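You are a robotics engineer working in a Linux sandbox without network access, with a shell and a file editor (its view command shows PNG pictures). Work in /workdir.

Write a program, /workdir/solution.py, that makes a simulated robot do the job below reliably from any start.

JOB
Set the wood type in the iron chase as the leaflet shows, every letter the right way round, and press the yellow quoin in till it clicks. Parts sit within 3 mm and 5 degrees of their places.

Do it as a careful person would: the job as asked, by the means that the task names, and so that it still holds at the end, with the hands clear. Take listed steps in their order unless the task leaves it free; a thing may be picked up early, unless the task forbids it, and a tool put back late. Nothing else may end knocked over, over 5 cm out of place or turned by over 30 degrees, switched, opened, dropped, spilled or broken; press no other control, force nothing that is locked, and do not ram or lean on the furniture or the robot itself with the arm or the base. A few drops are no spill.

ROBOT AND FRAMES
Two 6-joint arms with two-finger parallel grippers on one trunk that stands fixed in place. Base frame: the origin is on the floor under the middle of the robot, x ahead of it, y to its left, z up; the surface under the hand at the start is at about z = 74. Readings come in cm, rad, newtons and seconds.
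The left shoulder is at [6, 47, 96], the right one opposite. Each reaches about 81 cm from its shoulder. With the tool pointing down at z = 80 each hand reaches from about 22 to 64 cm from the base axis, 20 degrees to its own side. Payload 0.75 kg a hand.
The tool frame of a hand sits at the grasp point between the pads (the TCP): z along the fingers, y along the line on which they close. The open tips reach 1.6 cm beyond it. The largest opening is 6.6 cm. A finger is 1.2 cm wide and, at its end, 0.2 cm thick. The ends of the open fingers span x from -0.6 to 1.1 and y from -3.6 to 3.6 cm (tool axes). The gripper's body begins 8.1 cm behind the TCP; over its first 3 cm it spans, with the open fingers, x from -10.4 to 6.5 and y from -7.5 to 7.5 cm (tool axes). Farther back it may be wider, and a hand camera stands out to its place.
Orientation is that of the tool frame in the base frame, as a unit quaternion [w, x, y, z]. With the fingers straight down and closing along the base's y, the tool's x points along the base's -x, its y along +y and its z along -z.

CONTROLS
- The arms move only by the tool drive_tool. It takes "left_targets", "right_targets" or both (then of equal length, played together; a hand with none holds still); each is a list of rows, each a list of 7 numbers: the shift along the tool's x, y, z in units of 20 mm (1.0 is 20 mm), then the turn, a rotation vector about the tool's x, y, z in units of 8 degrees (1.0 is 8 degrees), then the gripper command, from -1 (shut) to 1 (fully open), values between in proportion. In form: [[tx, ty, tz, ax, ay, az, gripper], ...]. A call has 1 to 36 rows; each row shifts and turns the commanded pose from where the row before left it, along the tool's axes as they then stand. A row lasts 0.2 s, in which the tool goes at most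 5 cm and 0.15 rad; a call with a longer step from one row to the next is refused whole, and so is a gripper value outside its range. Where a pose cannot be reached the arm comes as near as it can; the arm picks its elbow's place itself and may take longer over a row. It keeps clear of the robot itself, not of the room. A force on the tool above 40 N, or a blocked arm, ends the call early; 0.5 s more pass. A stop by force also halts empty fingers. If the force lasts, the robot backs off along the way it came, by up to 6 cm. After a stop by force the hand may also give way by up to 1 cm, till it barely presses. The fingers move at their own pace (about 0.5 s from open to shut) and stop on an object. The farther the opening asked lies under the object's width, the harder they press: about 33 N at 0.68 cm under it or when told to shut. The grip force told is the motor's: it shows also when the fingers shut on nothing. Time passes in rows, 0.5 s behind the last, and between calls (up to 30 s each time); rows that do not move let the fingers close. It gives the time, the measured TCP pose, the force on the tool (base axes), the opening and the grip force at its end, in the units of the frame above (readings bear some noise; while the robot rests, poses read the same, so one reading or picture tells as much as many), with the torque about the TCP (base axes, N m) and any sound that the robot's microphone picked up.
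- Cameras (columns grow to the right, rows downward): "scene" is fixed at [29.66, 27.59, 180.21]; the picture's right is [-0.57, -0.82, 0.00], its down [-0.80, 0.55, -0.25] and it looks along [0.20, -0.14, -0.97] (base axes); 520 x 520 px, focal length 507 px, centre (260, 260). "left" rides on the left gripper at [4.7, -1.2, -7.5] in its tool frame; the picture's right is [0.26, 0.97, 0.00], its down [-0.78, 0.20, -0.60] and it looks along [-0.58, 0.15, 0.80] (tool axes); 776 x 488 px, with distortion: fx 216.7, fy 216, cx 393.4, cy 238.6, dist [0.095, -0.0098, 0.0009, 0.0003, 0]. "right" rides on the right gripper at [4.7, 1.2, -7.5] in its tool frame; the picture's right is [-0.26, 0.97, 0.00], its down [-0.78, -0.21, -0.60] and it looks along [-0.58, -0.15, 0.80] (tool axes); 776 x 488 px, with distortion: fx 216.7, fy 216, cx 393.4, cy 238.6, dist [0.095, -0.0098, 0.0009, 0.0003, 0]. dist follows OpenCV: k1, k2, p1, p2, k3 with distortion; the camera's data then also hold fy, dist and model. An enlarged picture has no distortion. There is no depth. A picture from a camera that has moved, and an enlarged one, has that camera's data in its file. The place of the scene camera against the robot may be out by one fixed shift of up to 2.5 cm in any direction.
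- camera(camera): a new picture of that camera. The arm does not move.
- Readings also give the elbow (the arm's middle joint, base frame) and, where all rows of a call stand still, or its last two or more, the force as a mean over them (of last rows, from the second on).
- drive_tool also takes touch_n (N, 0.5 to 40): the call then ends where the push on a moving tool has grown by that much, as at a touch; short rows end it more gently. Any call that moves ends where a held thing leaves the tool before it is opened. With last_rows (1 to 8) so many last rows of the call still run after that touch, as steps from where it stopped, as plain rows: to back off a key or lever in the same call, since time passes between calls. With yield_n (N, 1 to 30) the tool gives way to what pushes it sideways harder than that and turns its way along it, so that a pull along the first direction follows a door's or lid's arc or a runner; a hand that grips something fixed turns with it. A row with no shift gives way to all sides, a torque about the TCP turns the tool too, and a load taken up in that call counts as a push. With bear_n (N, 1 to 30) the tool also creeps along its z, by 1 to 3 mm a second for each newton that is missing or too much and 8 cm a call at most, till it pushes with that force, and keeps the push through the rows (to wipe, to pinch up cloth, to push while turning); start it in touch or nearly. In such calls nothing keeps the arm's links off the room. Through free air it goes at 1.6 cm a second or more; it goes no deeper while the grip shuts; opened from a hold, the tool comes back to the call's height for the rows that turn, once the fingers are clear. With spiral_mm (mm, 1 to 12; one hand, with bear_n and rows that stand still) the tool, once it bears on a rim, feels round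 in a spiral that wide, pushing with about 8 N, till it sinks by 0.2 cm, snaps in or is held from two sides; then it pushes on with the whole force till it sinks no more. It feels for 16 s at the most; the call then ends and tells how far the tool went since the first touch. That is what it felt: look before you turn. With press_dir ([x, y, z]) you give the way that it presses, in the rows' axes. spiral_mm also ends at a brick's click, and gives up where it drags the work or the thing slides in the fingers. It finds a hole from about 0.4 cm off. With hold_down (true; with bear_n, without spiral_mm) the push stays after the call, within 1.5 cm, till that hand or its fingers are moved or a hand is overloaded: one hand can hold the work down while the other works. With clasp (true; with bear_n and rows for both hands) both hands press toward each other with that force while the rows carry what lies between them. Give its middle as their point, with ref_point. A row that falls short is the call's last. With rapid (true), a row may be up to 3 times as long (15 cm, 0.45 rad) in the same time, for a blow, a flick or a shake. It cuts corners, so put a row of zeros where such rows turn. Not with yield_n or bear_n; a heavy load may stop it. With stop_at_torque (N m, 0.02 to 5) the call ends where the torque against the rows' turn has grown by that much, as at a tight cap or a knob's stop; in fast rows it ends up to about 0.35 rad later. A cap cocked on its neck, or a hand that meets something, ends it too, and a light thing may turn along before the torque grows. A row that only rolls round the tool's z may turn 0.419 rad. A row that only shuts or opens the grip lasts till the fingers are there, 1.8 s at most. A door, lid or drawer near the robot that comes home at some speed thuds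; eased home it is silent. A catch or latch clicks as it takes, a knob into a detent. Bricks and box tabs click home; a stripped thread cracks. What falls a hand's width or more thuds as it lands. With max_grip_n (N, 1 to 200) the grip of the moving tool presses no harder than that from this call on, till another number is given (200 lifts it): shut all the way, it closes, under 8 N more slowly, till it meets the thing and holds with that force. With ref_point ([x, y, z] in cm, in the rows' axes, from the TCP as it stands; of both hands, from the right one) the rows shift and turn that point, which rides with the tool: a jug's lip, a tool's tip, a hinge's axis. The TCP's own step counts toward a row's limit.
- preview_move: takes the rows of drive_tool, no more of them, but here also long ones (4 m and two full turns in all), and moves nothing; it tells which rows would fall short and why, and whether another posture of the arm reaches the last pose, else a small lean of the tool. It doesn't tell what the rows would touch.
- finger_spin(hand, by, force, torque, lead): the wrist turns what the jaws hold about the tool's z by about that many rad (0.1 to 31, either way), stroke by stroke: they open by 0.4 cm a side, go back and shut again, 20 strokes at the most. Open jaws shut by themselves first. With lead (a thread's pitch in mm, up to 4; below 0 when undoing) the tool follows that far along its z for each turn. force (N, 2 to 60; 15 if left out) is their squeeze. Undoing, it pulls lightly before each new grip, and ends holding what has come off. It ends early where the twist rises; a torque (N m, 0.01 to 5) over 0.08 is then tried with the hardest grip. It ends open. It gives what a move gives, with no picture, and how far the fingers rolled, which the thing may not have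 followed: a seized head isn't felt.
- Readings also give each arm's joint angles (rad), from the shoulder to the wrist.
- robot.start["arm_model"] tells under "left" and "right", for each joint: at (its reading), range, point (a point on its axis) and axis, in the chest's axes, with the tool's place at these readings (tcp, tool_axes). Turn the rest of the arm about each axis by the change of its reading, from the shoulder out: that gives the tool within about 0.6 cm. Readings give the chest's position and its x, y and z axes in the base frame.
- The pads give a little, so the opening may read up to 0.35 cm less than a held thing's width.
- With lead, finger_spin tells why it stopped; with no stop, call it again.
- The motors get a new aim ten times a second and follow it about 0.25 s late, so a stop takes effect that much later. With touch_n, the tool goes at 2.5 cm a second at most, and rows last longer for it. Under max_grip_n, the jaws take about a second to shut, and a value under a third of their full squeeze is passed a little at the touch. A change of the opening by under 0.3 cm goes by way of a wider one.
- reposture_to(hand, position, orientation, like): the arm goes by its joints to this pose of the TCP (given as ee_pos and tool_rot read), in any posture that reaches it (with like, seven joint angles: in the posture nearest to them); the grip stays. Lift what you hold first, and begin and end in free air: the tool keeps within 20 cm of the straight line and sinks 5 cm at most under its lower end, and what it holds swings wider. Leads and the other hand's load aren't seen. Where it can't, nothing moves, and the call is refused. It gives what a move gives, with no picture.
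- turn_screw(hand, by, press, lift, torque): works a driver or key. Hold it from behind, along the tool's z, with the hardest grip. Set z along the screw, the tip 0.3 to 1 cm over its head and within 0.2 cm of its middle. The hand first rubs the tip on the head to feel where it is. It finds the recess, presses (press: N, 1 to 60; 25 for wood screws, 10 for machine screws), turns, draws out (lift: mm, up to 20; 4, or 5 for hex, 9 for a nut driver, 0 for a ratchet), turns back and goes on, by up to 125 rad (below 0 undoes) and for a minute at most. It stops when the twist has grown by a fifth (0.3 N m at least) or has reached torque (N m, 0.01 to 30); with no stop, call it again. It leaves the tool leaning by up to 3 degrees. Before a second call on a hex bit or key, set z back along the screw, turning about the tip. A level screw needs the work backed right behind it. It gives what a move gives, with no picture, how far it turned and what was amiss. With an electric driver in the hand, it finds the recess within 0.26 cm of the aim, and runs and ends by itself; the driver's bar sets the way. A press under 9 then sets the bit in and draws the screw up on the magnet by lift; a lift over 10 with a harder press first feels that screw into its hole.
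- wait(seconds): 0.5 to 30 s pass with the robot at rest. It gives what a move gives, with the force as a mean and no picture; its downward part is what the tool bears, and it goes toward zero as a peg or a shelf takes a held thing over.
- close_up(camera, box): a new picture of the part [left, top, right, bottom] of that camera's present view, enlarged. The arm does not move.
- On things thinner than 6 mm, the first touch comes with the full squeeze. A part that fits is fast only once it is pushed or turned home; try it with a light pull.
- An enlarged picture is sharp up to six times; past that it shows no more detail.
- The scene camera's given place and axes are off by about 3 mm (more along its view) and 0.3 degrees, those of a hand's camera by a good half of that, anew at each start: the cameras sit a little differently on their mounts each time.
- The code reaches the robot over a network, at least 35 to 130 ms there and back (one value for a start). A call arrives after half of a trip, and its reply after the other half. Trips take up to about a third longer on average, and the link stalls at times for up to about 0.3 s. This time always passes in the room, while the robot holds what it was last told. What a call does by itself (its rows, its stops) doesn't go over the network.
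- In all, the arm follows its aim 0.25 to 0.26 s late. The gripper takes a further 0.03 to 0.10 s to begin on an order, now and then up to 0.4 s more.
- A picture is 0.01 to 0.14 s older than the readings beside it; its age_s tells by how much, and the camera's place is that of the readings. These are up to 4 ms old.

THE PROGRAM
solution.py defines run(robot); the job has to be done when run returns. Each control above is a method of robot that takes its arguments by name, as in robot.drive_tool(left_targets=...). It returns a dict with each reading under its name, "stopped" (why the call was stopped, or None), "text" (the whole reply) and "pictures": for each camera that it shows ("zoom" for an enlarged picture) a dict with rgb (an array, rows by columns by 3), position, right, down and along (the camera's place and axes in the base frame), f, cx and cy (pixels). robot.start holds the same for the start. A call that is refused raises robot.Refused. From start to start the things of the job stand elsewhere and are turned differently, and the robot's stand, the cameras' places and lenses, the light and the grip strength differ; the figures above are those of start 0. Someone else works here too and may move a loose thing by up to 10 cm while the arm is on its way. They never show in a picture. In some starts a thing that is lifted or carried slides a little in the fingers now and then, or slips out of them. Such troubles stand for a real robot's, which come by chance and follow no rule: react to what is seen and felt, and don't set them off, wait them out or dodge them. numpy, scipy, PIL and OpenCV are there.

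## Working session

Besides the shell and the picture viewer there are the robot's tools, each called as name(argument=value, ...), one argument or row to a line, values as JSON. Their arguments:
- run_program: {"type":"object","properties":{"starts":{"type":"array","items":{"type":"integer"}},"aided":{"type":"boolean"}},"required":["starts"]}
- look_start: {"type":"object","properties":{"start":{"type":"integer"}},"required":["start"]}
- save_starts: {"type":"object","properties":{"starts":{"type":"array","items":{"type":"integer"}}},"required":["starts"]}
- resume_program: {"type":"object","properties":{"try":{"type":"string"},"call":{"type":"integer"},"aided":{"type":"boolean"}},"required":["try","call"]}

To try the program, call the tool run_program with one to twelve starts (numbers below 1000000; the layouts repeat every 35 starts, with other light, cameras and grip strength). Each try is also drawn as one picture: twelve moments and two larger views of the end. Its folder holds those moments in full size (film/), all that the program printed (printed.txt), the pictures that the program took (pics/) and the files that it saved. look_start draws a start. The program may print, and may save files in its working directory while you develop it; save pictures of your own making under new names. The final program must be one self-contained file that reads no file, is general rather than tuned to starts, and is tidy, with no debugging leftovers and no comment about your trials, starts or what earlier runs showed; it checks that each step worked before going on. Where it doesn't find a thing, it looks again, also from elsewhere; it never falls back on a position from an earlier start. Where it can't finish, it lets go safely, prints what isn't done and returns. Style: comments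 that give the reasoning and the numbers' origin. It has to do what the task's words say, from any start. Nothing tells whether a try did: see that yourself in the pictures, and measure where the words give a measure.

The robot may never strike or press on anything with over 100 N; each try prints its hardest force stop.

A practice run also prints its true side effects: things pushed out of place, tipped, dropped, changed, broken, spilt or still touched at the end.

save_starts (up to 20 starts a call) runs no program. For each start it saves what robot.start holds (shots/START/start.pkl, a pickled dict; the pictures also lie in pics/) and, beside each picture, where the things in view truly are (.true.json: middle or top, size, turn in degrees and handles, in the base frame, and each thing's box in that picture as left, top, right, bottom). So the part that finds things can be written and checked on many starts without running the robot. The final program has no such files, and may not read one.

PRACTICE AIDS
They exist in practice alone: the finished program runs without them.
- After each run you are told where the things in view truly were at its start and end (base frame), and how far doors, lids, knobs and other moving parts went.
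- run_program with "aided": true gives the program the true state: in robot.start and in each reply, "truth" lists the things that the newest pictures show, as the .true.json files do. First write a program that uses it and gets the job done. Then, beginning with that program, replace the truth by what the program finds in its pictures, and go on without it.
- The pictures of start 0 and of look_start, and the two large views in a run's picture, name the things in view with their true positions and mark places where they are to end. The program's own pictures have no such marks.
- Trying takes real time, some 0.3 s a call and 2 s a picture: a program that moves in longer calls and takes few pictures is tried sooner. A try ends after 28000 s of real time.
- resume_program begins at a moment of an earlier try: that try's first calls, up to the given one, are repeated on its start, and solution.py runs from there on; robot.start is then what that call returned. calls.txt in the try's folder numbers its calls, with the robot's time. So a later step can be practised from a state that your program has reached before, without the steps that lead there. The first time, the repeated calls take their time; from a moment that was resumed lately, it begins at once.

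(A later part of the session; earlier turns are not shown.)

View /workdir/pics/a.png

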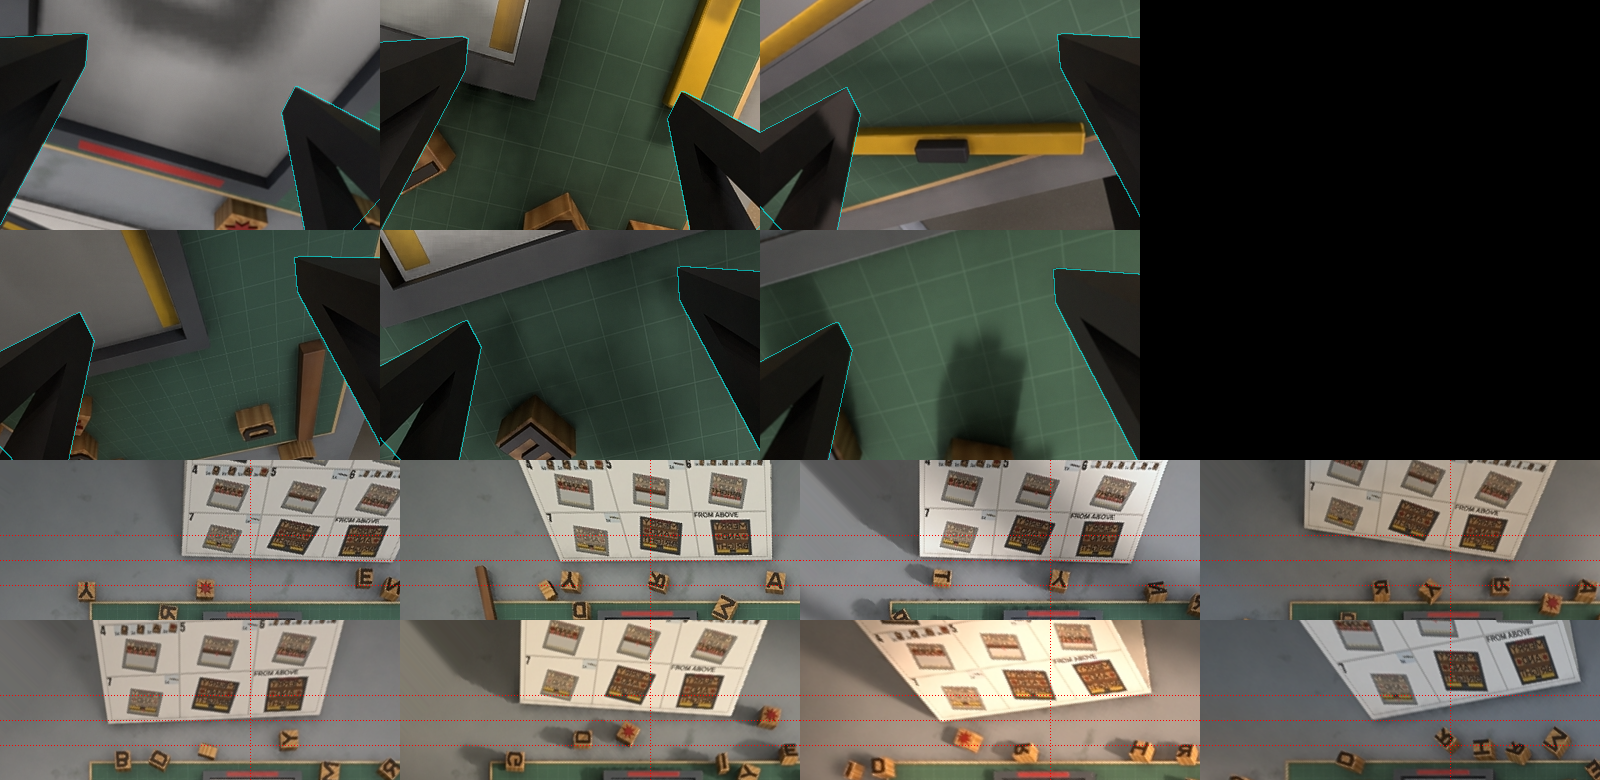

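```bash
cd /workdir; ls; ls src dev runs; cat build.sh; wc -l src/*; cat src/a_geometry.py src/b_things.py
```

```text
build.sh
dev
pics
runs
shots
solution.py
src
start0
dev:
__pycache__
a1.py
a2.py
a3.py
a4.py
collect.py
du.py
g1.py
g2.py
g3.py
g4.py
glyph_raw.pkl
hv.pkl
hv2.pkl
lib.py
m1.py
m2.py
m3.py
parts.pkl
shapes.pkl
sol.py
static.pkl
static2.pkl
static3.pkl
t1.py
t2.py
t3.py
t4.py
t5.py
t6.py
t7.py
t8.py
t9.py
util.py
vis.py
x1.py
y1.py

runs:
002_start1
004_start0
005_start0
006_start0
006_start26
006_start29
007_start0
008_start0
008_start15
008_start20
008_start24
008_start26
008_start29
008_start4
008_start5
009_start24
009_start5
010_start5
011_start26
011_start5

src:
a_geometry.py
b_things.py
c_vision.py
d_search.py
e_kinematics.py
f_arm.py
#!/bin/bash
cd /workdir; cat src/[a-z]_*.py > dev/sol.py
   79 src/a_geometry.py
  217 src/b_things.py
  287 src/c_vision.py
  207 src/d_search.py
   49 src/e_kinematics.py
  174 src/f_arm.py
 1013 total
import itertools

import cv2
import numpy as np
from scipy.spatial.transform import Rotation

# ======================================================================================
# Geometry. Poses are 4 x 4 matrices; most helpers also take stacks of them.
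# ======================================================================================

EX, EY, EZ = np.eye(3)
DEG = np.pi / 180
SIGNS = np.array(list(itertools.product((-1, 1), repeat=3)))


def rot(vector):
    vector = np.array(vector, float)
    return Rotation.from_rotvec(vector.reshape(-1, 3)).as_matrix().reshape(vector.shape + (3,))


def rotvec(R):
    return Rotation.from_matrix(R.reshape(-1, 3, 3)).as_rotvec().reshape(R.shape[:-1])


def length(v):
    return np.linalg.norm(v, axis=-1)


def unit(v):
    return v / np.maximum(length(v), 1e-9)[..., None]


def pose(p=(0, 0, 0), R=np.eye(3)):
    T = np.zeros(np.broadcast_shapes(np.shape(p)[:-1], R.shape[:-2]) + (4, 4))
    T[..., :3, :3], T[..., :3, 3], T[..., 3, 3] = R, p, 1
    return T


def inv(T):
    R = T[..., :3, :3].swapaxes(-1, -2)
    return pose(-(R @ T[..., :3, 3:])[..., 0], R)


def apply(T, points):
    points = np.asarray(points, float)
    if T.ndim == 2:
        return points @ T[:3, :3].T + T[:3, 3]
    return points @ T[..., :3, :3].swapaxes(-1, -2) + T[..., None, :3, 3]


def shifted(T, shift):
    return pose(T[..., :3, 3] + shift, T[..., :3, :3])


def turned(T, turn, about):
    return pose(about, rot(turn)) @ shifted(T, -np.asarray(about, float))


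def moved(T, step):
    """T after a shift step[:3] and a turn step[3:] about its own origin, in world axes."""
    return pose(T[:3, 3] + step[:3], rot(step[3:]) @ T[:3, :3])


def offset(T, T0):
    """The step that takes T0 to T."""
    return np.r_[T[:3, 3] - T0[:3, 3], rotvec(T[:3, :3] @ T0[:3, :3].T)]


def turn_between(a, b):
    """The rotation vector that takes the direction a to b."""
    axis = np.cross(a, b)
    return unit(axis) * np.arctan2(length(axis), np.dot(a, b))


def box_distance(points, half):
    """Signed distance of points from a box about the origin."""
    d = np.abs(points) - half
    return length(np.maximum(d, 0)) + np.minimum(d.max(-1), 0)


# ======================================================================================
# The things of the job. The world frame has its origin on the mat under the middle of
# the chase, x toward the red bar and z up. Sizes (cm) were measured in enlarged pictures.
# ======================================================================================

UNKNOWN, TABLE, MAT, RIM, IRON, IRON_SIDE, BED, RED, YELLOW, WOOD, INK, BROWN, HAND = range(13)
PALETTE = np.array([
    (100, 100, 100), (115, 115, 115), (62, 95, 72), (195, 155, 105), (88, 88, 90), (35, 35, 36),
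    (165, 165, 165), (165, 60, 60), (210, 170, 65), (175, 125, 72), (66, 62, 60), (125, 84, 60),
    (30, 30, 30)])

MAT_HEIGHT = 74.9                       # above the floor: the table and a board of 0.9
TABLE_Z, BED_Z, WALL_Z = -0.9, 0.3, 1.5
BOARD = (-20.5, 11.5, -32.0, 32.0)      # x from, x to, y from, y to
INNER_X, INNER_Y, WALL = 7.7, 8.3, 1.38  # half sizes of the chase's opening; its wall's width
BLOCK_DEPTH, BLOCK_HEIGHT, RELIEF = 3.4, 2.3, 0.3
STRIP = (1.7, 16.4, 1.15)
QUOIN, KNOB = (1.6, 16.4, 1.1), (1.1, 3.2, 1.1)
BEVEL = 0.02                            # rounded edges make a part look this much smaller
QUOIN_X = -6.85                         # the middle of the yellow band

# The leaflet's rows as the robot sees them, from the far wall on and from left to right.
ROWS = ("YRREM", "*DNA*", "THGIRB")

# For each block: its width, then the outline of its (mirrored) letter and of the holes in
# it, as pairs of right and up in 0.1 mm.
LETTERS = {
    "A": (3.6, "-158 -149 -99 -149 -79 -96 79 -96 99 -149 158 -149 43 149 -43 149", "-56 -41 0 104 56 -41"),
    "B": (2.9, "123 -149 123 149 -17 149 -93 110 -93 15 -120 -6 -120 -110 -46 -149",
          "66 39 -5 39 -36 63 -10 93 66 93", "66 -92 -29 -92 -64 -76 -64 -46 -38 -18 66 -18"),
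    "D": (2.8, "117 -149 117 149 -39 149 -117 108 -117 -108 -39 -149",
          "61 -93 -33 -93 -61 -69 -61 69 -33 93 61 93"),
    "E": (2.7, "113 -149 113 149 -111 149 -111 93 56 93 56 28 -75 28 -75 -28 56 -28 56 -93 -111 -93 -111 -149"),
    "G": (3.1, "-131 66 -78 66 -32 93 31 93 76 66 76 -62 30 -92 -25 -92 -71 -71 -71 -47 3 -47 3 10 -131 10 "
               "-131 -103 -43 -149 43 -149 131 -100 131 100 43 149 -43 149 -131 108"),
    "H": (3.25, "-139 -149 -84 -149 -84 -29 84 -29 84 -149 139 -149 139 149 84 149 84 29 -84 29 -84 149 -139 149"),
    "I": (1.6, "-28 -149 28 -149 28 149 -28 149"),
    "M": (4.4, "-198 -149 -141 -149 -141 78 0 -82 141 78 141 -149 198 -149 198 149 122 149 0 5 -122 149 -198 149"),
    "N": (3.2, "-139 -149 -75 -149 81 55 81 -149 139 -149 139 149 75 149 -81 -55 -81 149 -139 149"),
    "R": (3.0, "127 -149 127 149 -48 149 -125 109 -123 5 -45 -33 -136 -149 -69 -149 31 -33 72 -33 72 -149",
          "72 24 -35 24 -71 42 -71 74 -38 93 72 93"),
    "T": (2.55, "-27 -149 27 -149 27 92 105 92 105 149 -105 149 -105 92 -27 92"),
    "Y": (3.3, "-28 -149 28 -149 28 -17 146 149 84 149 0 29 -84 149 -146 149 -28 -17"),
    "*": (3.4, "149 0 66 27 105 105 27 66 0 149 -27 66 -105 105 -66 27 -149 0 -66 -27 -105 -105 -27 -66 "
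               "0 -149 27 -66 105 -105 66 -27"),
}
# How many turns about the vertical leave a part looking the same.
FOLD = {"H": 2, "I": 2, "N": 2, "*": 4, "strip": 2, "quoin": 2}


def rect(x0, x1, y0, y1):
    return [(x0, y0), (x1, y0), (x1, y1), (x0, y1)]


def centred(size):
    return rect(-size[0] / 2, size[0] / 2, -size[1] / 2, size[1] / 2)


def level(loops, z, colour):
    """One level face. An outline runs counter-clockwise and a hole clockwise."""
    return [([[(x, y, z) for x, y in loop] for loop in loops], colour)]


def prism(loops, z0, z1, colour, side=None):
    faces = level(loops, z1, colour) + level([loop[::-1] for loop in loops], z0, colour)
    for loop in loops:
        for a, b in zip(loop, loop[1:] + loop[:1]):
            faces.append(([[(*a, z0), (*b, z0), (*b, z1), (*a, z1)]], side or colour))
    return faces


class Shape:
    """Coloured flat faces, with points along their edges for finding them in a picture."""

    def __init__(self, faces, spacing=0.2):
        self.loops = [[np.array(loop, float) for loop in loops] for loops, _ in faces]
        self.colours = np.array([colour for _, colour in faces])
        outlines = [loops[0] for loops in self.loops]
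        self.normals = unit(np.array([np.cross(v, np.roll(v, -1, 0)).sum(0) for v in outlines]))
        self.anchors = np.array([v[0] for v in outlines])
        low, high = np.vstack(outlines).min(0), np.vstack(outlines).max(0)
        self.corners = (low + high + SIGNS * (high - low)) / 2
        edges = []
        for face, loops in enumerate(self.loops):
            for loop in loops:
                for a, b in zip(loop, np.roll(loop, -1, 0)):
                    n = max(1, round(length(b - a) / spacing))
                    edges += [(*(a + (b - a) * (k + 0.5) / n), *unit(b - a), face) for k in range(n)]
        edges = np.array(edges)
        self.points, self.directions = edges[:, :3], edges[:, 3:6]
        self.faces = edges[:, 6].astype(int)


class Body:
    def __init__(self, shape, T):
        self.shape, self.T = shape, T


class Kind:
    """One sort of part. Its frame is in the middle of its box, with the axes of the world
    when it lies at its place. boxes holds the middle and half size of each solid piece."""

    def __init__(self, name):
        self.name, self.fold = name, FOLD.get(name, 1)
        self.long = name not in LETTERS
        self.marks = []
        if self.long:
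            size, self.colour = (STRIP, BROWN) if name == "strip" else (QUOIN, YELLOW)
        else:
            width, *outlines = LETTERS[name]
            size, self.colour = (BLOCK_DEPTH, width, BLOCK_HEIGHT - RELIEF), WOOD
            pairs = [np.array(text.split(), float).reshape(-1, 2) / 100 for text in outlines]
            self.marks, rise = [[(up, -right) for right, up in loop] for loop in pairs], RELIEF
        if name == "quoin":
            self.marks, rise = [centred(KNOB)], KNOB[2]
        self.half = np.array(size) / 2
        top = self.half[2]
        faces = prism([centred(2 * (self.half - BEVEL))], -top, top, self.colour)
        self.boxes = [(np.zeros(3), self.half)]
        if self.marks:
            faces += prism(self.marks, top, top + rise, RED if name == "*" else INK)
            self.boxes.append((EZ * (top + rise / 2), np.r_[np.abs(self.marks[0]).max(0), rise / 2]))
        self.shape = Shape(faces)
        self.corners = np.vstack([middle + SIGNS * half for middle, half in self.boxes])
        # A bare strip is also the same upside down.
        self.likes = [rot(EZ * 2 * np.pi * k / self.fold) for k in range(self.fold)]
        if name == "strip":
            self.likes += [R @ rot(EY * np.pi) for R in self.likes]


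KINDS = {name: Kind(name) for name in (*LETTERS, "strip", "quoin")}


class Place:
    """Where a part belongs. step is the leaflet's order of rows, strips and quoin."""

    def __init__(self, name, x, y, step):
        self.kind, self.step = KINDS[name], step
        self.T = pose((x, y, BED_Z + self.kind.half[2]))


def lay_out_places():
    places, x = [], INNER_X
    for number, row in enumerate(ROWS):
        if number:
            places.append(Place("strip", x - STRIP[0] / 2, 0, 2 * number - 1))
            x -= STRIP[0]
        y = STRIP[1] / 2
        for letter in row:
            width = LETTERS[letter][0]
            places.append(Place(letter, x - BLOCK_DEPTH / 2, y - width / 2, 2 * number))
            y -= width
        x -= BLOCK_DEPTH
    return places + [Place("quoin", QUOIN_X, 0, 5)]


def build_bench():
    """The table, the mat on its board and the chase as one fixed body."""
    opening = rect(-INNER_X, INNER_X, -INNER_Y, INNER_Y)
    outside = centred((2 * (INNER_X + WALL), 2 * (INNER_Y + WALL)))
    return Body(Shape(
        level([rect(-60, 60, -90, 90)], TABLE_Z, TABLE)
        + prism([rect(*BOARD)], TABLE_Z, -0.02, RIM)
        + level([rect(*np.add(BOARD, (0.38, -0.38, 0.36, -0.36)))], 0, MAT)
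        + prism([outside, opening[::-1]], 0, WALL_Z - 0.03, IRON, IRON_SIDE)
        + level([opening], BED_Z, BED)
        + level([rect(8.0, 8.8, -5.0, 5.0)], WALL_Z - 0.02, RED)
        + level([rect(-7.44, -6.26, -7.87, 7.87)], BED_Z + 0.02, YELLOW), spacing=0.4), pose())


# A finger in the tool's frame, with the inner side of its tip at y = 0. Each cross-section
# holds z, x from, x to, inner y and outer y.
FINGER = ((1.6, -0.58, 0.58, 0.0, 0.18), (-3.2, -2.25, 1.65, 0.33, 2.1), (-4.6, -2.75, 2.6, 0.42, 2.45),
          (-5.4, -2.8, 2.85, 0.48, 2.5), (-8.1, -2.1, 2.1, 0.5, 2.55))
TIP_Z = FINGER[0][0]


def finger_rings(side):
    return np.array([[(x, side * y, z) for x, y in rect(*extent)[::side]] for z, *extent in FINGER])


def build_finger(side):
    rings = finger_rings(side)
    faces = [[rings[0]]]
    for u, v in zip(rings, rings[1:]):
        for i in range(4):
            faces += [[[u[i], u[i - 1], v[i - 1]]], [[u[i], v[i - 1], v[i]]]]
    return Shape([(loops, HAND) for loops in faces], spacing=0.1)


FINGER_SHAPES = {side: build_finger(side) for side in (1, -1)}


def fingers(tool, gap):
    return [Body(shape, tool @ pose(EY * side * gap / 2)) for side, shape in FINGER_SHAPES.items()]


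def grid_points():
    """Points on the mat's printed lines, between the crossings, and the lines' directions."""
    cells = [(i, j) for i in range(-10, 5) for j in range(-15, 16)]
    points = np.array([(i + 0.5, j, 0) for i, j in cells] + [(i + 1, j - 0.5, 0) for i, j in cells])
    return points * 2.003 + 0.515 * EY, np.repeat([EX, EY], len(cells), 0)


PLACES, BENCH, GRID = lay_out_places(), build_bench(), grid_points()


def ground(x, y, margin=0.0):
    """The height of the bare bench; raised areas count as wider by margin."""
    if abs(x) < INNER_X - margin and abs(y) < INNER_Y - margin:
        return BED_Z
    if abs(x) < INNER_X + WALL + margin and abs(y) < INNER_Y + WALL + margin:
        return WALL_Z
    on_board = BOARD[0] - margin < x < BOARD[1] + margin and abs(y) < BOARD[3] + margin
    return 0.0 if on_board else TABLE_Z
```

```bash
cd /workdir; cat src/c_vision.py
```

```text
# ======================================================================================
# Vision. The known shapes are drawn as a camera should see them, the drawn edges are
# sought in the real picture, and the poses are changed till the two agree.
# ======================================================================================

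def chroma(rgb):
    """Red against green, green against blue, and a little brightness, all as logarithms:
    shade and a colour cast then add the same amount to both sides of an edge."""
    logs = np.log(np.asarray(rgb, np.float32) + 10)
    return logs @ np.array([[1, 0, 0], [-1, 1, 0.2], [0, -1, 0]], np.float32)


HUES = chroma(PALETTE)


class View:
    """A picture without distortion, and the pose T of its camera."""

    def __init__(self, rgb, f, centre, T):
        self.rgb, self.f, self.centre, self.T = rgb.astype(np.float32), f, np.array(centre), T
        self.height, self.width = rgb.shape[:2]
        self.hue = chroma(cv2.GaussianBlur(self.rgb, (0, 0), 0.7))

    @classmethod
    def of(cls, picture):
        U, _, V = np.linalg.svd(np.stack([picture[k] for k in ("right", "down", "along")], 1))
        centre = (picture["cx"] - 0.5, picture["cy"] - 0.5)
        return cls(picture["rgb"], picture["f"], centre, pose(picture["position"], U @ V))

    def pixels(self, points):
        local = apply(inv(self.T), points)
        return self.f * local[..., :2] / np.maximum(local[..., 2:], 1e-3) + self.centre

    def shows(self, points, margin=3):
        uv = self.pixels(points)
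        return (uv > margin).all(-1) & (uv < (self.width - 1 - margin, self.height - 1 - margin)).all(-1)

    def point(self, uv, z):
        """Where the ray through a pixel comes to the height z."""
        ray = self.T[:3, :3] @ np.r_[(np.array(uv) - self.centre) / self.f, 1]
        return self.T[:3, 3] + ray * (z - self.T[2, 3]) / ray[2]

    def scale(self, point):
        """Pixels for each cm at a point."""
        return self.f / max(apply(inv(self.T), point)[2], 1.0)

    def window(self, point, scale, size):
        """A square picture, size cm wide, as if the camera looked straight at a point."""
        local = apply(inv(self.T), point)
        R, f, n = rot(turn_between(EZ, local)), scale * length(local), round(size * scale)
        rays = np.dstack([*np.meshgrid(*[(np.arange(n) - (n - 1) / 2) / f] * 2), np.ones((n, n))]) @ R.T
        rgb = cv2.GaussianBlur(self.rgb, (0, 0), max(0.35 * self.scale(point) / scale, 0.1))
        rgb = sample(rgb, self.f * rays[..., :2] / np.maximum(rays[..., 2:], 1e-3) + self.centre)
        return View(rgb, f, [(n - 1) / 2] * 2, self.T @ pose(R=R))

    def ground_map(self, image, z, step):
        """An image of this view, laid flat on the height z: rows go with x, columns with y."""
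        xs, ys = np.arange(AREA[0], AREA[1], step), np.arange(AREA[2], AREA[3], step)
        points = np.dstack([*np.meshgrid(xs, ys, indexing="ij"), np.full((len(xs), len(ys)), z)])
        return np.where(self.shows(points, 0), sample(image, self.pixels(points)), 0), points


def sample(image, uv):
    return cv2.remap(image, uv.astype(np.float32), None, cv2.INTER_LINEAR, borderMode=cv2.BORDER_REPLICATE)


def clip_loop(loop, planes):
    for plane in planes:
        side = loop @ plane
        if (side < 0).any():
            kept = []
            for i in range(len(loop)):
                if (side[i - 1] < 0) != (side[i] < 0):
                    kept.append(loop[i - 1] + (loop[i] - loop[i - 1]) * side[i - 1] / (side[i - 1] - side[i]))
                if side[i] >= 0:
                    kept.append(loop[i])
            loop = np.array(kept).reshape(-1, 3)
    return loop


def fill(image, loops, value):
    cv2.fillPoly(image, [np.round(loop * 16).astype(np.int32) for loop in loops], value, shift=4)


class Drawing:
    """For each pixel of a view: which body should show, in which colour, and one over its depth."""

    def __init__(self, view, bodies):
        w, h, f, (cx, cy) = view.width, view.height, view.f, view.centre
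        self.bodies = list(bodies)
        self.owner, self.colour = np.full((h, w), -1, np.int8), np.full((h, w), UNKNOWN, np.int8)
        self.near = np.full((h, w), 1e-6, np.float32)
        planes = np.array([(f, 0, cx + 2), (-f, 0, w + 2 - cx), (0, f, cy + 2), (0, -f, h + 2 - cy)])
        xs, ys = np.float32((np.arange(w) - cx) / f), np.float32((np.arange(h) - cy) / f)
        to_camera = inv(view.T)
        for number, body in enumerate(self.bodies):
            shape, T = body.shape, to_camera @ body.T
            outside = apply(T, shape.corners) @ planes.T < 0
            if outside.all(0).any():
                continue
            normals = shape.normals @ T[:3, :3].T
            distances = (normals * apply(T, shape.anchors)).sum(1)
            for i in np.nonzero(distances < -1e-6)[0]:
                loops = [clip_loop(apply(T, loop), planes[outside.any(0)]) for loop in shape.loops[i]]
                loops = [f * v[:, :2] / np.maximum(v[:, 2:], 1e-6) + (cx, cy) for v in loops if len(v) > 2]
                if not loops:
                    continue
                x0, y0 = np.maximum(loops[0].min(0), 0).astype(int)
                x1, y1 = np.minimum(loops[0].max(0) + 2, (w, h)).astype(int)
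                if x1 <= x0 or y1 <= y0:
                    continue
                mask, box = np.zeros((y1 - y0, x1 - x0), np.uint8), np.s_[y0:y1, x0:x1]
                fill(mask, [loop - (x0, y0) for loop in loops], 1)
                a, b, c = np.float32(normals[i] / distances[i])
                near = a * xs[x0:x1] + (b * ys[y0:y1, None] + c)
                mask = (mask > 0) & (near > self.near[box])
                np.copyto(self.near[box], near, where=mask)
                np.copyto(self.owner[box], number, where=mask)
                np.copyto(self.colour[box], int(shape.colours[i]), where=mask)

    def at(self, uv):
        """Owner, colour and depth at these pixels."""
        h, w = self.owner.shape
        x, y = np.clip(np.round(uv).astype(int), 0, (w - 1, h - 1)).T
        return self.owner[y, x], self.colour[y, x], 1 / self.near[y, x]


class Edges:
    """Points of a body, the normals of their edges in the picture, and where they were seen."""

    def __init__(self, body, points, normals, seen, found):
        self.body, self.points, self.normals, self.seen, self.found = body, points, normals, seen, found

    def misfit(self, view):
        """Distances in pixels, and how they change as the body and as the camera moves."""
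        world = apply(self.body.T, self.points)
        local = apply(inv(view.T), world)
        xy = local[:, :2] / local[:, 2:]
        error = ((view.f * xy + view.centre - self.seen) * self.normals).sum(1)
        slope = view.f / local[:, 2:] * np.c_[self.normals, -(self.normals * xy).sum(1)] @ view.T[:3, :3].T
        return (error, np.c_[slope, np.cross(world - self.body.T[:3, 3], slope)],
                -np.c_[slope, np.cross(world - view.T[:3, 3], slope)])

    def matches(self, view):
        """Which points were seen where they belong: within 0.6 mm, or 1.2 pixels if that is more."""
        error, slope, _ = self.misfit(view)
        return self.found & (np.abs(error) < np.maximum(1.2, 0.06 * length(slope[:, :3])))


def project_edges(view, points, directions):
    uv = view.pixels(points)
    along = unit(view.pixels(points + 0.01 * directions) - uv)
    return uv, np.c_[-along[:, 1], along[:, 0]], apply(inv(view.T), points)[:, 2]


def profiles(image, uv, normals, steps):
    """The picture across each edge, as a mean over three lines against its grain."""
    across = uv[:, None] + steps[:, None] * normals[:, None]
    along = 1.2 * np.c_[-normals[:, 1], normals[:, 0]][:, None]
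    return (sample(image, across - along) + sample(image, across) + sample(image, across + along)) / 3


def summit(values, best):
    """The place of each row's peak near the column best, to a fraction of a column."""
    best = np.clip(best, 1, values.shape[1] - 2)
    a, b, c = (values[np.arange(len(best)), best + k] for k in (-1, 0, 1))
    return best + np.clip(0.5 * (a - c) / np.minimum(a - 2 * b + c, -1e-6), -1, 1)


def find_edges(view, drawing, body, reach):
    """Seeks the body's edges that should show a change of colour, within reach pixels."""
    shape, number = body.shape, drawing.bodies.index(body)
    if not view.shows(apply(body.T, shape.points[::10])).any():
        return None
    eye = apply(inv(body.T), view.T[:3, 3])
    use = ((eye - shape.points) * shape.normals[shape.faces]).sum(1) > 0
    use &= view.shows(apply(body.T, shape.points))
    points, inside = shape.points[use], shape.colours[shape.faces[use]]
    uv, normals, depth = project_edges(view, apply(body.T, points), shape.directions[use] @ body.T[:3, :3].T)
    slack = 0.05 + 5 * depth / view.f
    owner, colour, drawn = drawing.at(uv - 1.6 * normals)
    use = (owner == number) & (colour == inside) & (drawn > depth - slack)
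    owner, outside, drawn = drawing.at(uv + 1.6 * normals)
    use &= (owner == number) | (drawn > depth - slack * np.where(np.isin(outside, (MAT, TABLE)), 1, 0.3))
    change = HUES[outside] - HUES[inside]
    use &= (length(change) > 0.12) & ((outside != HAND) | (inside == HAND)) & (outside != UNKNOWN)
    if not use.any():
        return None
    points, uv, normals, change = points[use], uv[use], normals[use], change[use]
    # The expected change of hue picks the edge, nearer ones first ...
    hue = profiles(view.hue, uv, normals, np.arange(-reach - 3, reach + 4.0))
    rise = np.einsum("nkc,nc->nk", hue[:, 4:] - hue[:, :-4], change / length(change)[:, None] ** 2)
    steps = np.arange(-reach - 1, reach + 2.0)
    best = np.argmax(np.minimum(rise, 0.5 + 0.3 * rise) * (1 - 0.5 * (steps / (reach + 1)) ** 2), 1)
    found = (rise[np.arange(len(best)), best] > 0.15) & (np.abs(steps[best]) <= reach)
    seen = uv + (summit(rise, best) + steps[0])[:, None] * normals
    # ... and brightness, which the cameras render more sharply than hue, places it.
    rgb = profiles(view.rgb, seen, normals, np.arange(-3, 3.1, 0.5))
    rise = length(rgb[:, 3:] - rgb[:, :-3])
    seen += (summit(rise, np.argmax(rise * np.hanning(14)[2:-2], 1)) - 4.5)[:, None] * 0.5 * normals
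    return Edges(body, points, normals, seen, found)


def find_grid(view, drawing, reach):
    """Seeks the mat's thin bright lines, where they lie more than 16 pixels apart."""
    uv, normals, depth = project_edges(view, *GRID)
    use = view.shows(GRID[0]) & (depth < view.f / 8)
    for step in (-reach - 3, 0, reach + 3):
        use &= drawing.at(uv + step * normals)[1] == MAT
    if not use.any():
        return None
    uv, normals = uv[use], normals[use]
    light = 5 * profiles(view.hue, uv, normals, np.arange(-reach - 3, reach + 4.0))[..., 2]
    left, right = light[:, :-4], light[:, 4:]
    ridge = light[:, 2:-2] - 0.5 * (left + right) - 0.3 * np.abs(left - right)
    best = np.argmax(ridge, 1)
    found = (ridge.max(1) > 0.02) & (np.abs(best - reach - 1) <= reach)
    return Edges(BENCH, GRID[0][use], normals, uv + (summit(ridge, best) - reach - 1)[:, None] * normals, found)


def fit(view, bodies, freedom, reaches):
    """Moves what freedom names (bodies, and the view itself) till drawing and picture agree.
    freedom gives each one's expected error as a step. Returns for each body in sight the share
    of its edge points that match and their number, and the covariance of what was moved."""
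    movers = list(freedom)
    starts = [mover.T for mover in movers]
    prior = 1 / np.concatenate([freedom[mover] for mover in movers]) ** 2
    for reach in reaches:
        drawing = Drawing(view, bodies)
        sought = [body for body in bodies if body in freedom or view in freedom and body is BENCH]
        edges = [find_edges(view, drawing, body, reach) for body in sought]
        if view in freedom and reach <= 5:
            edges.append(find_grid(view, drawing, reach))
        edges = [e for e in edges if e is not None]
        for cut in np.maximum(1.6, 1.3 * reach * 0.65 ** np.arange(4)):
            normal = np.diag(prior)
            pull = -prior * np.concatenate([offset(m.T, T) for m, T in zip(movers, starts)])
            for e in edges:
                error, by_body, by_camera = e.misfit(view)
                # Neighbouring points err alike, so each counts as if it were 1.5 pixels out.
                weight = e.found * np.clip(1 - (error / cut) ** 2, 0, None) ** 2 / 1.5 ** 2
                moving = [(movers.index(m), J) for m, J in ((e.body, by_body), (view, by_camera)) if m in freedom]
                columns = np.concatenate([6 * k + np.arange(6) for k, _ in moving])
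                J = np.hstack([J for _, J in moving])
                normal[np.ix_(columns, columns)] += J.T @ (J * weight[:, None])
                pull[columns] -= J.T @ (weight * error)
            for mover, step in zip(movers, np.linalg.solve(normal, pull).reshape(-1, 6)):
                mover.T = moved(mover.T, step)
    matches = {}
    for e in edges:
        matches[e.body] = np.r_[matches.get(e.body, []), e.matches(view)]
    covariance = np.linalg.inv(normal)
    return ({body: (m.mean(), len(m)) for body, m in matches.items()},
            {m: covariance[6 * k:6 * k + 6, 6 * k:6 * k + 6] for k, m in enumerate(movers)})


def freedom_of(shift, turn, flat=False):
    """Expected errors of a pose in cm and degrees; a flat thing only slides and spins."""
    if flat:
        return np.array([shift, shift, 0.003, 1e-3, 1e-3, turn * DEG])
    return np.array([shift] * 3 + [turn * DEG] * 3)


def aim_view(view, bodies, degrees):
    """Turns a view whose pose may be several degrees out onto the drawing, by comparing
    small copies of the two at every shift and at several rolls."""
    small = View(cv2.resize(view.rgb, None, fx=0.25, fy=0.25, interpolation=cv2.INTER_AREA),
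                 view.f / 4, (view.centre - 1.5) / 4, view.T)
    border = int(np.tan(degrees * DEG) * small.f * 1.3) + 1
    best, hands = (-np.inf, view.T), None

    def detail(hue):
        return (hue - cv2.GaussianBlur(hue, (0, 0), 5)) * ~hands[..., None]

    for roll in np.arange(-degrees, degrees + 0.1, 2.0) * DEG:
        small.T = view.T @ pose(R=rot(roll * EZ))
        colour = Drawing(small, bodies).colour
        if hands is None:
            hands = cv2.dilate(np.uint8(colour == HAND), np.ones((5, 5), np.uint8)) > 0
            seen = cv2.copyMakeBorder(detail(small.hue), *[border] * 4, cv2.BORDER_CONSTANT)
        score = cv2.matchTemplate(seen, detail(cv2.GaussianBlur(HUES[colour], (0, 0), 1)), cv2.TM_CCORR)
        down, right = (np.array(np.unravel_index(score.argmax(), score.shape)) - border) / small.f
        if score.max() > best[0]:
            best = (score.max(), small.T @ pose(R=rot((0.85 * down, -0.85 * right, 0))))
    view.T = best[1]
```

```bash
cd /workdir; cat src/d_search.py
```

```text
# ======================================================================================
# Finding parts whose place isn't known.
# ======================================================================================

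AREA = (-26, 22, -62, 62)   # the table from its near edge to the leaflet, as far as the arms reach
WARM = (RIM, YELLOW, WOOD, BROWN)


class Part(Body):
    def __init__(self, kind, T):
        super().__init__(kind.shape, T)
        self.kind, self.flat, self.score = kind, False, 0.0
        self.place = None       # set once it has been laid at a place

    @property
    def middle(self):
        return self.T[:3, 3]

    def distance(self, points, T=None):
        local = apply(inv(self.T if T is None else T), points)
        return np.min([box_distance(local - middle, half) for middle, half in self.kind.boxes], 0)


def warmth(view, drawing, neighbourhood=None):
    """For each pixel, from 1 if it is coloured like wood or the quoin and nothing known accounts for
    that, to -1 if it isn't so coloured. Sunlight and shade tint things as much as half the
    difference between wood and table, so the tint of the bare ground nearby is taken off."""
    tint = (view.hue - HUES[drawing.colour])[..., :2]
    bare = np.isin(drawing.colour, (TABLE, MAT, IRON, BED))
    usual = np.median(tint[bare], 0) if bare.any() else np.zeros(2)
    if neighbourhood:
        coded = np.uint8(np.clip(128 + 150 * np.where(bare[..., None], tint, usual), 0, 255))
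        usual = (np.dstack([cv2.medianBlur(coded[..., k].copy(), neighbourhood | 1) for k in (0, 1)]) - 128.0) / 150
    red, yellow = np.moveaxis(view.hue[..., :2] - usual, -1, 0)
    # The two add up to about 0.8 for wood (0.5 in glare) and to 0.1 at most for ink, mat and table;
    # red is far larger than yellow only in the stars.
    warm = np.clip((red + yellow - 0.33) / 0.15, -1, 1)
    warm = np.minimum(warm, np.clip((0.45 - red + yellow) / 0.15, -1, 1))
    known = cv2.dilate(np.uint8(np.isin(drawing.colour, WARM + (RED, INK))), np.ones((3, 3), np.uint8)) > 0
    hidden = drawing.colour == HAND
    return np.float32(np.where(hidden, 0, np.where(known, np.minimum(warm, 0), warm)))


def stencils(view, kind, poses):
    """For each pose, the pixels in which the part would show its body's colour."""
    masks = np.zeros((len(poses), view.height, view.width), np.uint8)
    box = view.pixels(apply(poses, SIGNS * kind.half))
    marks = [view.pixels(apply(poses, np.c_[loop, np.full(len(loop), kind.corners[:, 2].max())]))
             for loop in kind.marks]
    facing = ((view.T[:3, 3] - poses[:, :3, 3]) * poses[:, :3, 2]).sum(1) > kind.half[2]
    for k, mask in enumerate(masks):
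        fill(mask, [cv2.convexHull(np.float32(box[k]))], 1)
        if marks and facing[k]:
            fill(mask, [loop[k] for loop in marks], 0)
    return masks


def support(point, others, margin):
    """The height of what a point could rest on: the bench, or a part that is hardly higher than it."""
    height = ground(*point[:2], margin)
    for other in others:
        top = apply(other.T, other.kind.corners)[:, 2].max()
        if top < point[2] + 0.6 and other.distance(np.r_[point[:2], other.middle[2]]) < margin:
            height = max(height, top)
    return height


def let_rest(part, eye, others):
    """Slides a part along the line of sight, which one picture tells worst, till it rests."""
    for _ in range(2):
        corners = apply(part.T, part.kind.corners)
        lowest = corners[corners[:, 2].argmin()]
        if part.kind.long:
            # A picture from afar hardly shows a bar's slope either: it lies like a beam on the
            # two points, one on each side of its middle, that hold the middle highest.
            axis, steps = unit(part.T[:3, 1] * (1, 1, 0)), np.arange(0.1, part.kind.half[1], 0.4)
            back, front = (np.array([support(part.middle + side * s * axis, others, 0.3) for s in steps])
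                           for side in (-1, 1))
            slopes = (front - back[:, None]) / (steps + steps[:, None])
            heights = front - slopes * steps
            best = np.unravel_index(heights.argmax(), heights.shape)
            part.T = turned(part.T, turn_between(part.T[:3, 1], axis + slopes[best] * EZ), part.middle)
            part.flat = part.flat and abs(slopes[best]) < 0.01
            up = np.abs(part.T[2, :3]).argmax()
            drop = part.middle[2] - part.kind.half[up] - heights[best]
        elif part.flat:
            drop = lowest[2] - support(np.r_[part.middle[:2], lowest[2]], others, 0.3)
        else:
            drop = lowest[2] - support(lowest, others, -0.3)
        ray = part.middle - eye
        part.T = shifted(part.T, -ray * drop / ray[2])


def tilt_of(T):
    """The turn that would lay a part flat on the face that it is nearest to lying on."""
    axis = np.abs(T[2, :3]).argmax()
    return turn_between(T[:3, axis] * np.sign(T[2, axis]), EZ)


def refine(view, part, known, reaches):
    """Fits a part that is roughly in place, first freely, then as lying flat if it nearly does.
    Returns the share of its edge points that match."""
    bodies, others = known + [part], [body for body in known if isinstance(body, Part)]
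    part.flat = length(tilt_of(part.T)) < DEG
    let_rest(part, view.T[:3, 3], others)
    fit(view, bodies, {part: freedom_of(0.4, 12, part.kind.long)}, reaches)
    # A block that rests on the board's edge leans by 10 degrees at least.
    part.flat = length(tilt_of(part.T)) < 7 * DEG
    if part.flat:
        part.T = turned(part.T, tilt_of(part.T), part.middle)
    let_rest(part, view.T[:3, 3], others)
    freedom = freedom_of(0.3, 4, True) if part.flat else freedom_of(0.2, 3) * (1, 1, 0.1, 1, 1, 1)
    return fit(view, bodies, {part: freedom}, reaches[-2:])[0].get(part, (0, 0))[0]


def coverage(view, warm, part):
    """How much unexplained colour a part would account for, in square cm, less what it would
    add wrongly; and that as a share of its own area."""
    mask = stencils(view, part.kind, part.T[None])[0] > 0
    gain = warm[mask].sum()
    return gain / view.scale(part.middle) ** 2, gain / max(np.abs(warm[mask]).sum(), 1)


def spins(turns, step, span=360):
    return np.array([rot(EZ * a * DEG) @ rot(turn) for turn in turns for a in np.arange(0, span, step)])


UPRIGHT = [np.zeros(3)]
ON_SIDE = [EX * np.pi / 2, EX * -np.pi / 2, EY * np.pi / 2, EY * -np.pi / 2, EY * np.pi]
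# Blocks that lie on the board's edge lean by up to 30 degrees; the fit makes up for 12.
LEANS = [rot(EZ * a * DEG) @ EX * 21 * DEG for a in range(0, 360, 45)]


def match_block(view, spot, known, kinds, turns, leans):
    """The part of these kinds that best explains the picture near a spot."""
    scale, size, slide = 7, 7.2, 11     # pixels to the cm, window in cm, and pixels searched each way
    window, wide = view.window(spot, scale, size), view.window(spot, scale, size + 2 * slide / scale)
    warm = warmth(wide, Drawing(wide, known))
    patches = np.lib.stride_tricks.sliding_window_view(warm, window.rgb.shape[:2])
    patches = patches.reshape(-1, window.width ** 2)
    guesses = []
    for kind in kinds:
        upright = spins(turns, 10, 360 / kind.fold if turns is UPRIGHT else 360)
        poses = pose(spot, np.concatenate([rot(lean) @ upright for lean in leans]))
        scores = np.float32(stencils(window, kind, poses).reshape(len(poses), -1)) @ patches.T
        for k in np.argsort(-scores.max(1))[:1 if turns is UPRIGHT else 8]:
            down, right = (np.array(divmod(scores[k].argmax(), 2 * slide + 1)) - slide) / scale
            guesses.append((scores[k].max(), kind, shifted(poses[k], window.T[:3, :3] @ (right, down, 0))))
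    guesses.sort(key=lambda guess: -guess[0])
    close = view.window(spot, 18, 12)
    warm, parts = warmth(close, Drawing(close, known)), []
    for score, kind, T in guesses[:3 if turns is UPRIGHT else 10]:
        if score > max(0.75 * guesses[0][0], 2 * scale ** 2):
            part = Part(kind, T)
            part.match = refine(close, part, known, (6, 4, 3))
            gain, part.purity = coverage(close, warm, part)
            part.score = gain * part.match
            parts.append(part)
    return max(parts, key=lambda part: part.score, default=None)


def match_bar(view, T, kind, known):
    """The strip or quoin that best explains the picture near a rough pose."""
    close = view.window(T[:3, 3], 18, 24)
    warm, parts = warmth(close, Drawing(close, known), 150), []
    for roll in (0, 90, -90, 180) if kind.marks else (0, 90):
        part = Part(kind, T @ pose(R=rot(EY * roll * DEG)))
        part.match = refine(close, part, known, (14, 8, 4, 3))
        gain, part.purity = coverage(close, warm, part)
        part.score = gain * part.match
        parts.append(part)
    return max(parts, key=lambda part: part.score)


def bar_spots(view, known, kind):
    """Rough poses of long bars of a kind's colour, the likeliest first."""
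    step, drawing = 0.25, Drawing(view, known)
    warm = warmth(view, drawing, round(12 * view.scale(np.zeros(3))))
    yellow = view.hue[..., 1] - view.hue[..., 0] - np.median(view.hue[..., 1] - view.hue[..., 0]) > 0.35
    warm = np.where(yellow == (kind.colour == YELLOW), warm, np.minimum(warm, 0))
    warm, points = view.ground_map(warm, 0.6, step)
    scores, angles = [], np.arange(0, 180, 3) * DEG
    for angle in angles:
        # A bar is warm all along and has cold ground on both sides, unlike a chain of blocks.
        kernel = np.zeros((81, 81), np.float32)
        for width, value in ((5.0, -0.3), (2.8, 0), (1.5, 1)):
            outline = np.array(centred((width, 2 * kind.half[1]))) @ rot(EZ * angle)[:2, :2].T
            fill(kernel, [outline[:, ::-1] / step + 40], value)
        scores.append(cv2.filter2D(warm, -1, kernel / np.abs(kernel).sum(), borderType=cv2.BORDER_CONSTANT))
    best, which = np.max(scores, 0), np.argmax(scores, 0)
    return [pose(points[k], rot(EZ * angles[which[k]])) for k in peaks(best, 0.4, 3 / step)[:4]]


def block_spots(view, known):
    """Middles of patches of unexplained wood colour, the largest first."""
    step = 0.25
    warm = warmth(view, Drawing(view, known), round(12 * view.scale(np.zeros(3))))
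    warm, points = view.ground_map(np.clip(warm + 0.5, 0, 1), 1.0, step)
    amount = cv2.GaussianBlur(warm, (0, 0), 1.1 / step)
    return [points[k] for k in peaks(amount, 0.15, 1.2 / step)]


def peaks(image, least, radius):
    highest = cv2.dilate(image, np.ones((2 * int(radius) + 1,) * 2, np.uint8))
    return sorted(zip(*np.nonzero((image >= highest) & (image > least))), key=lambda k: -image[k])
```

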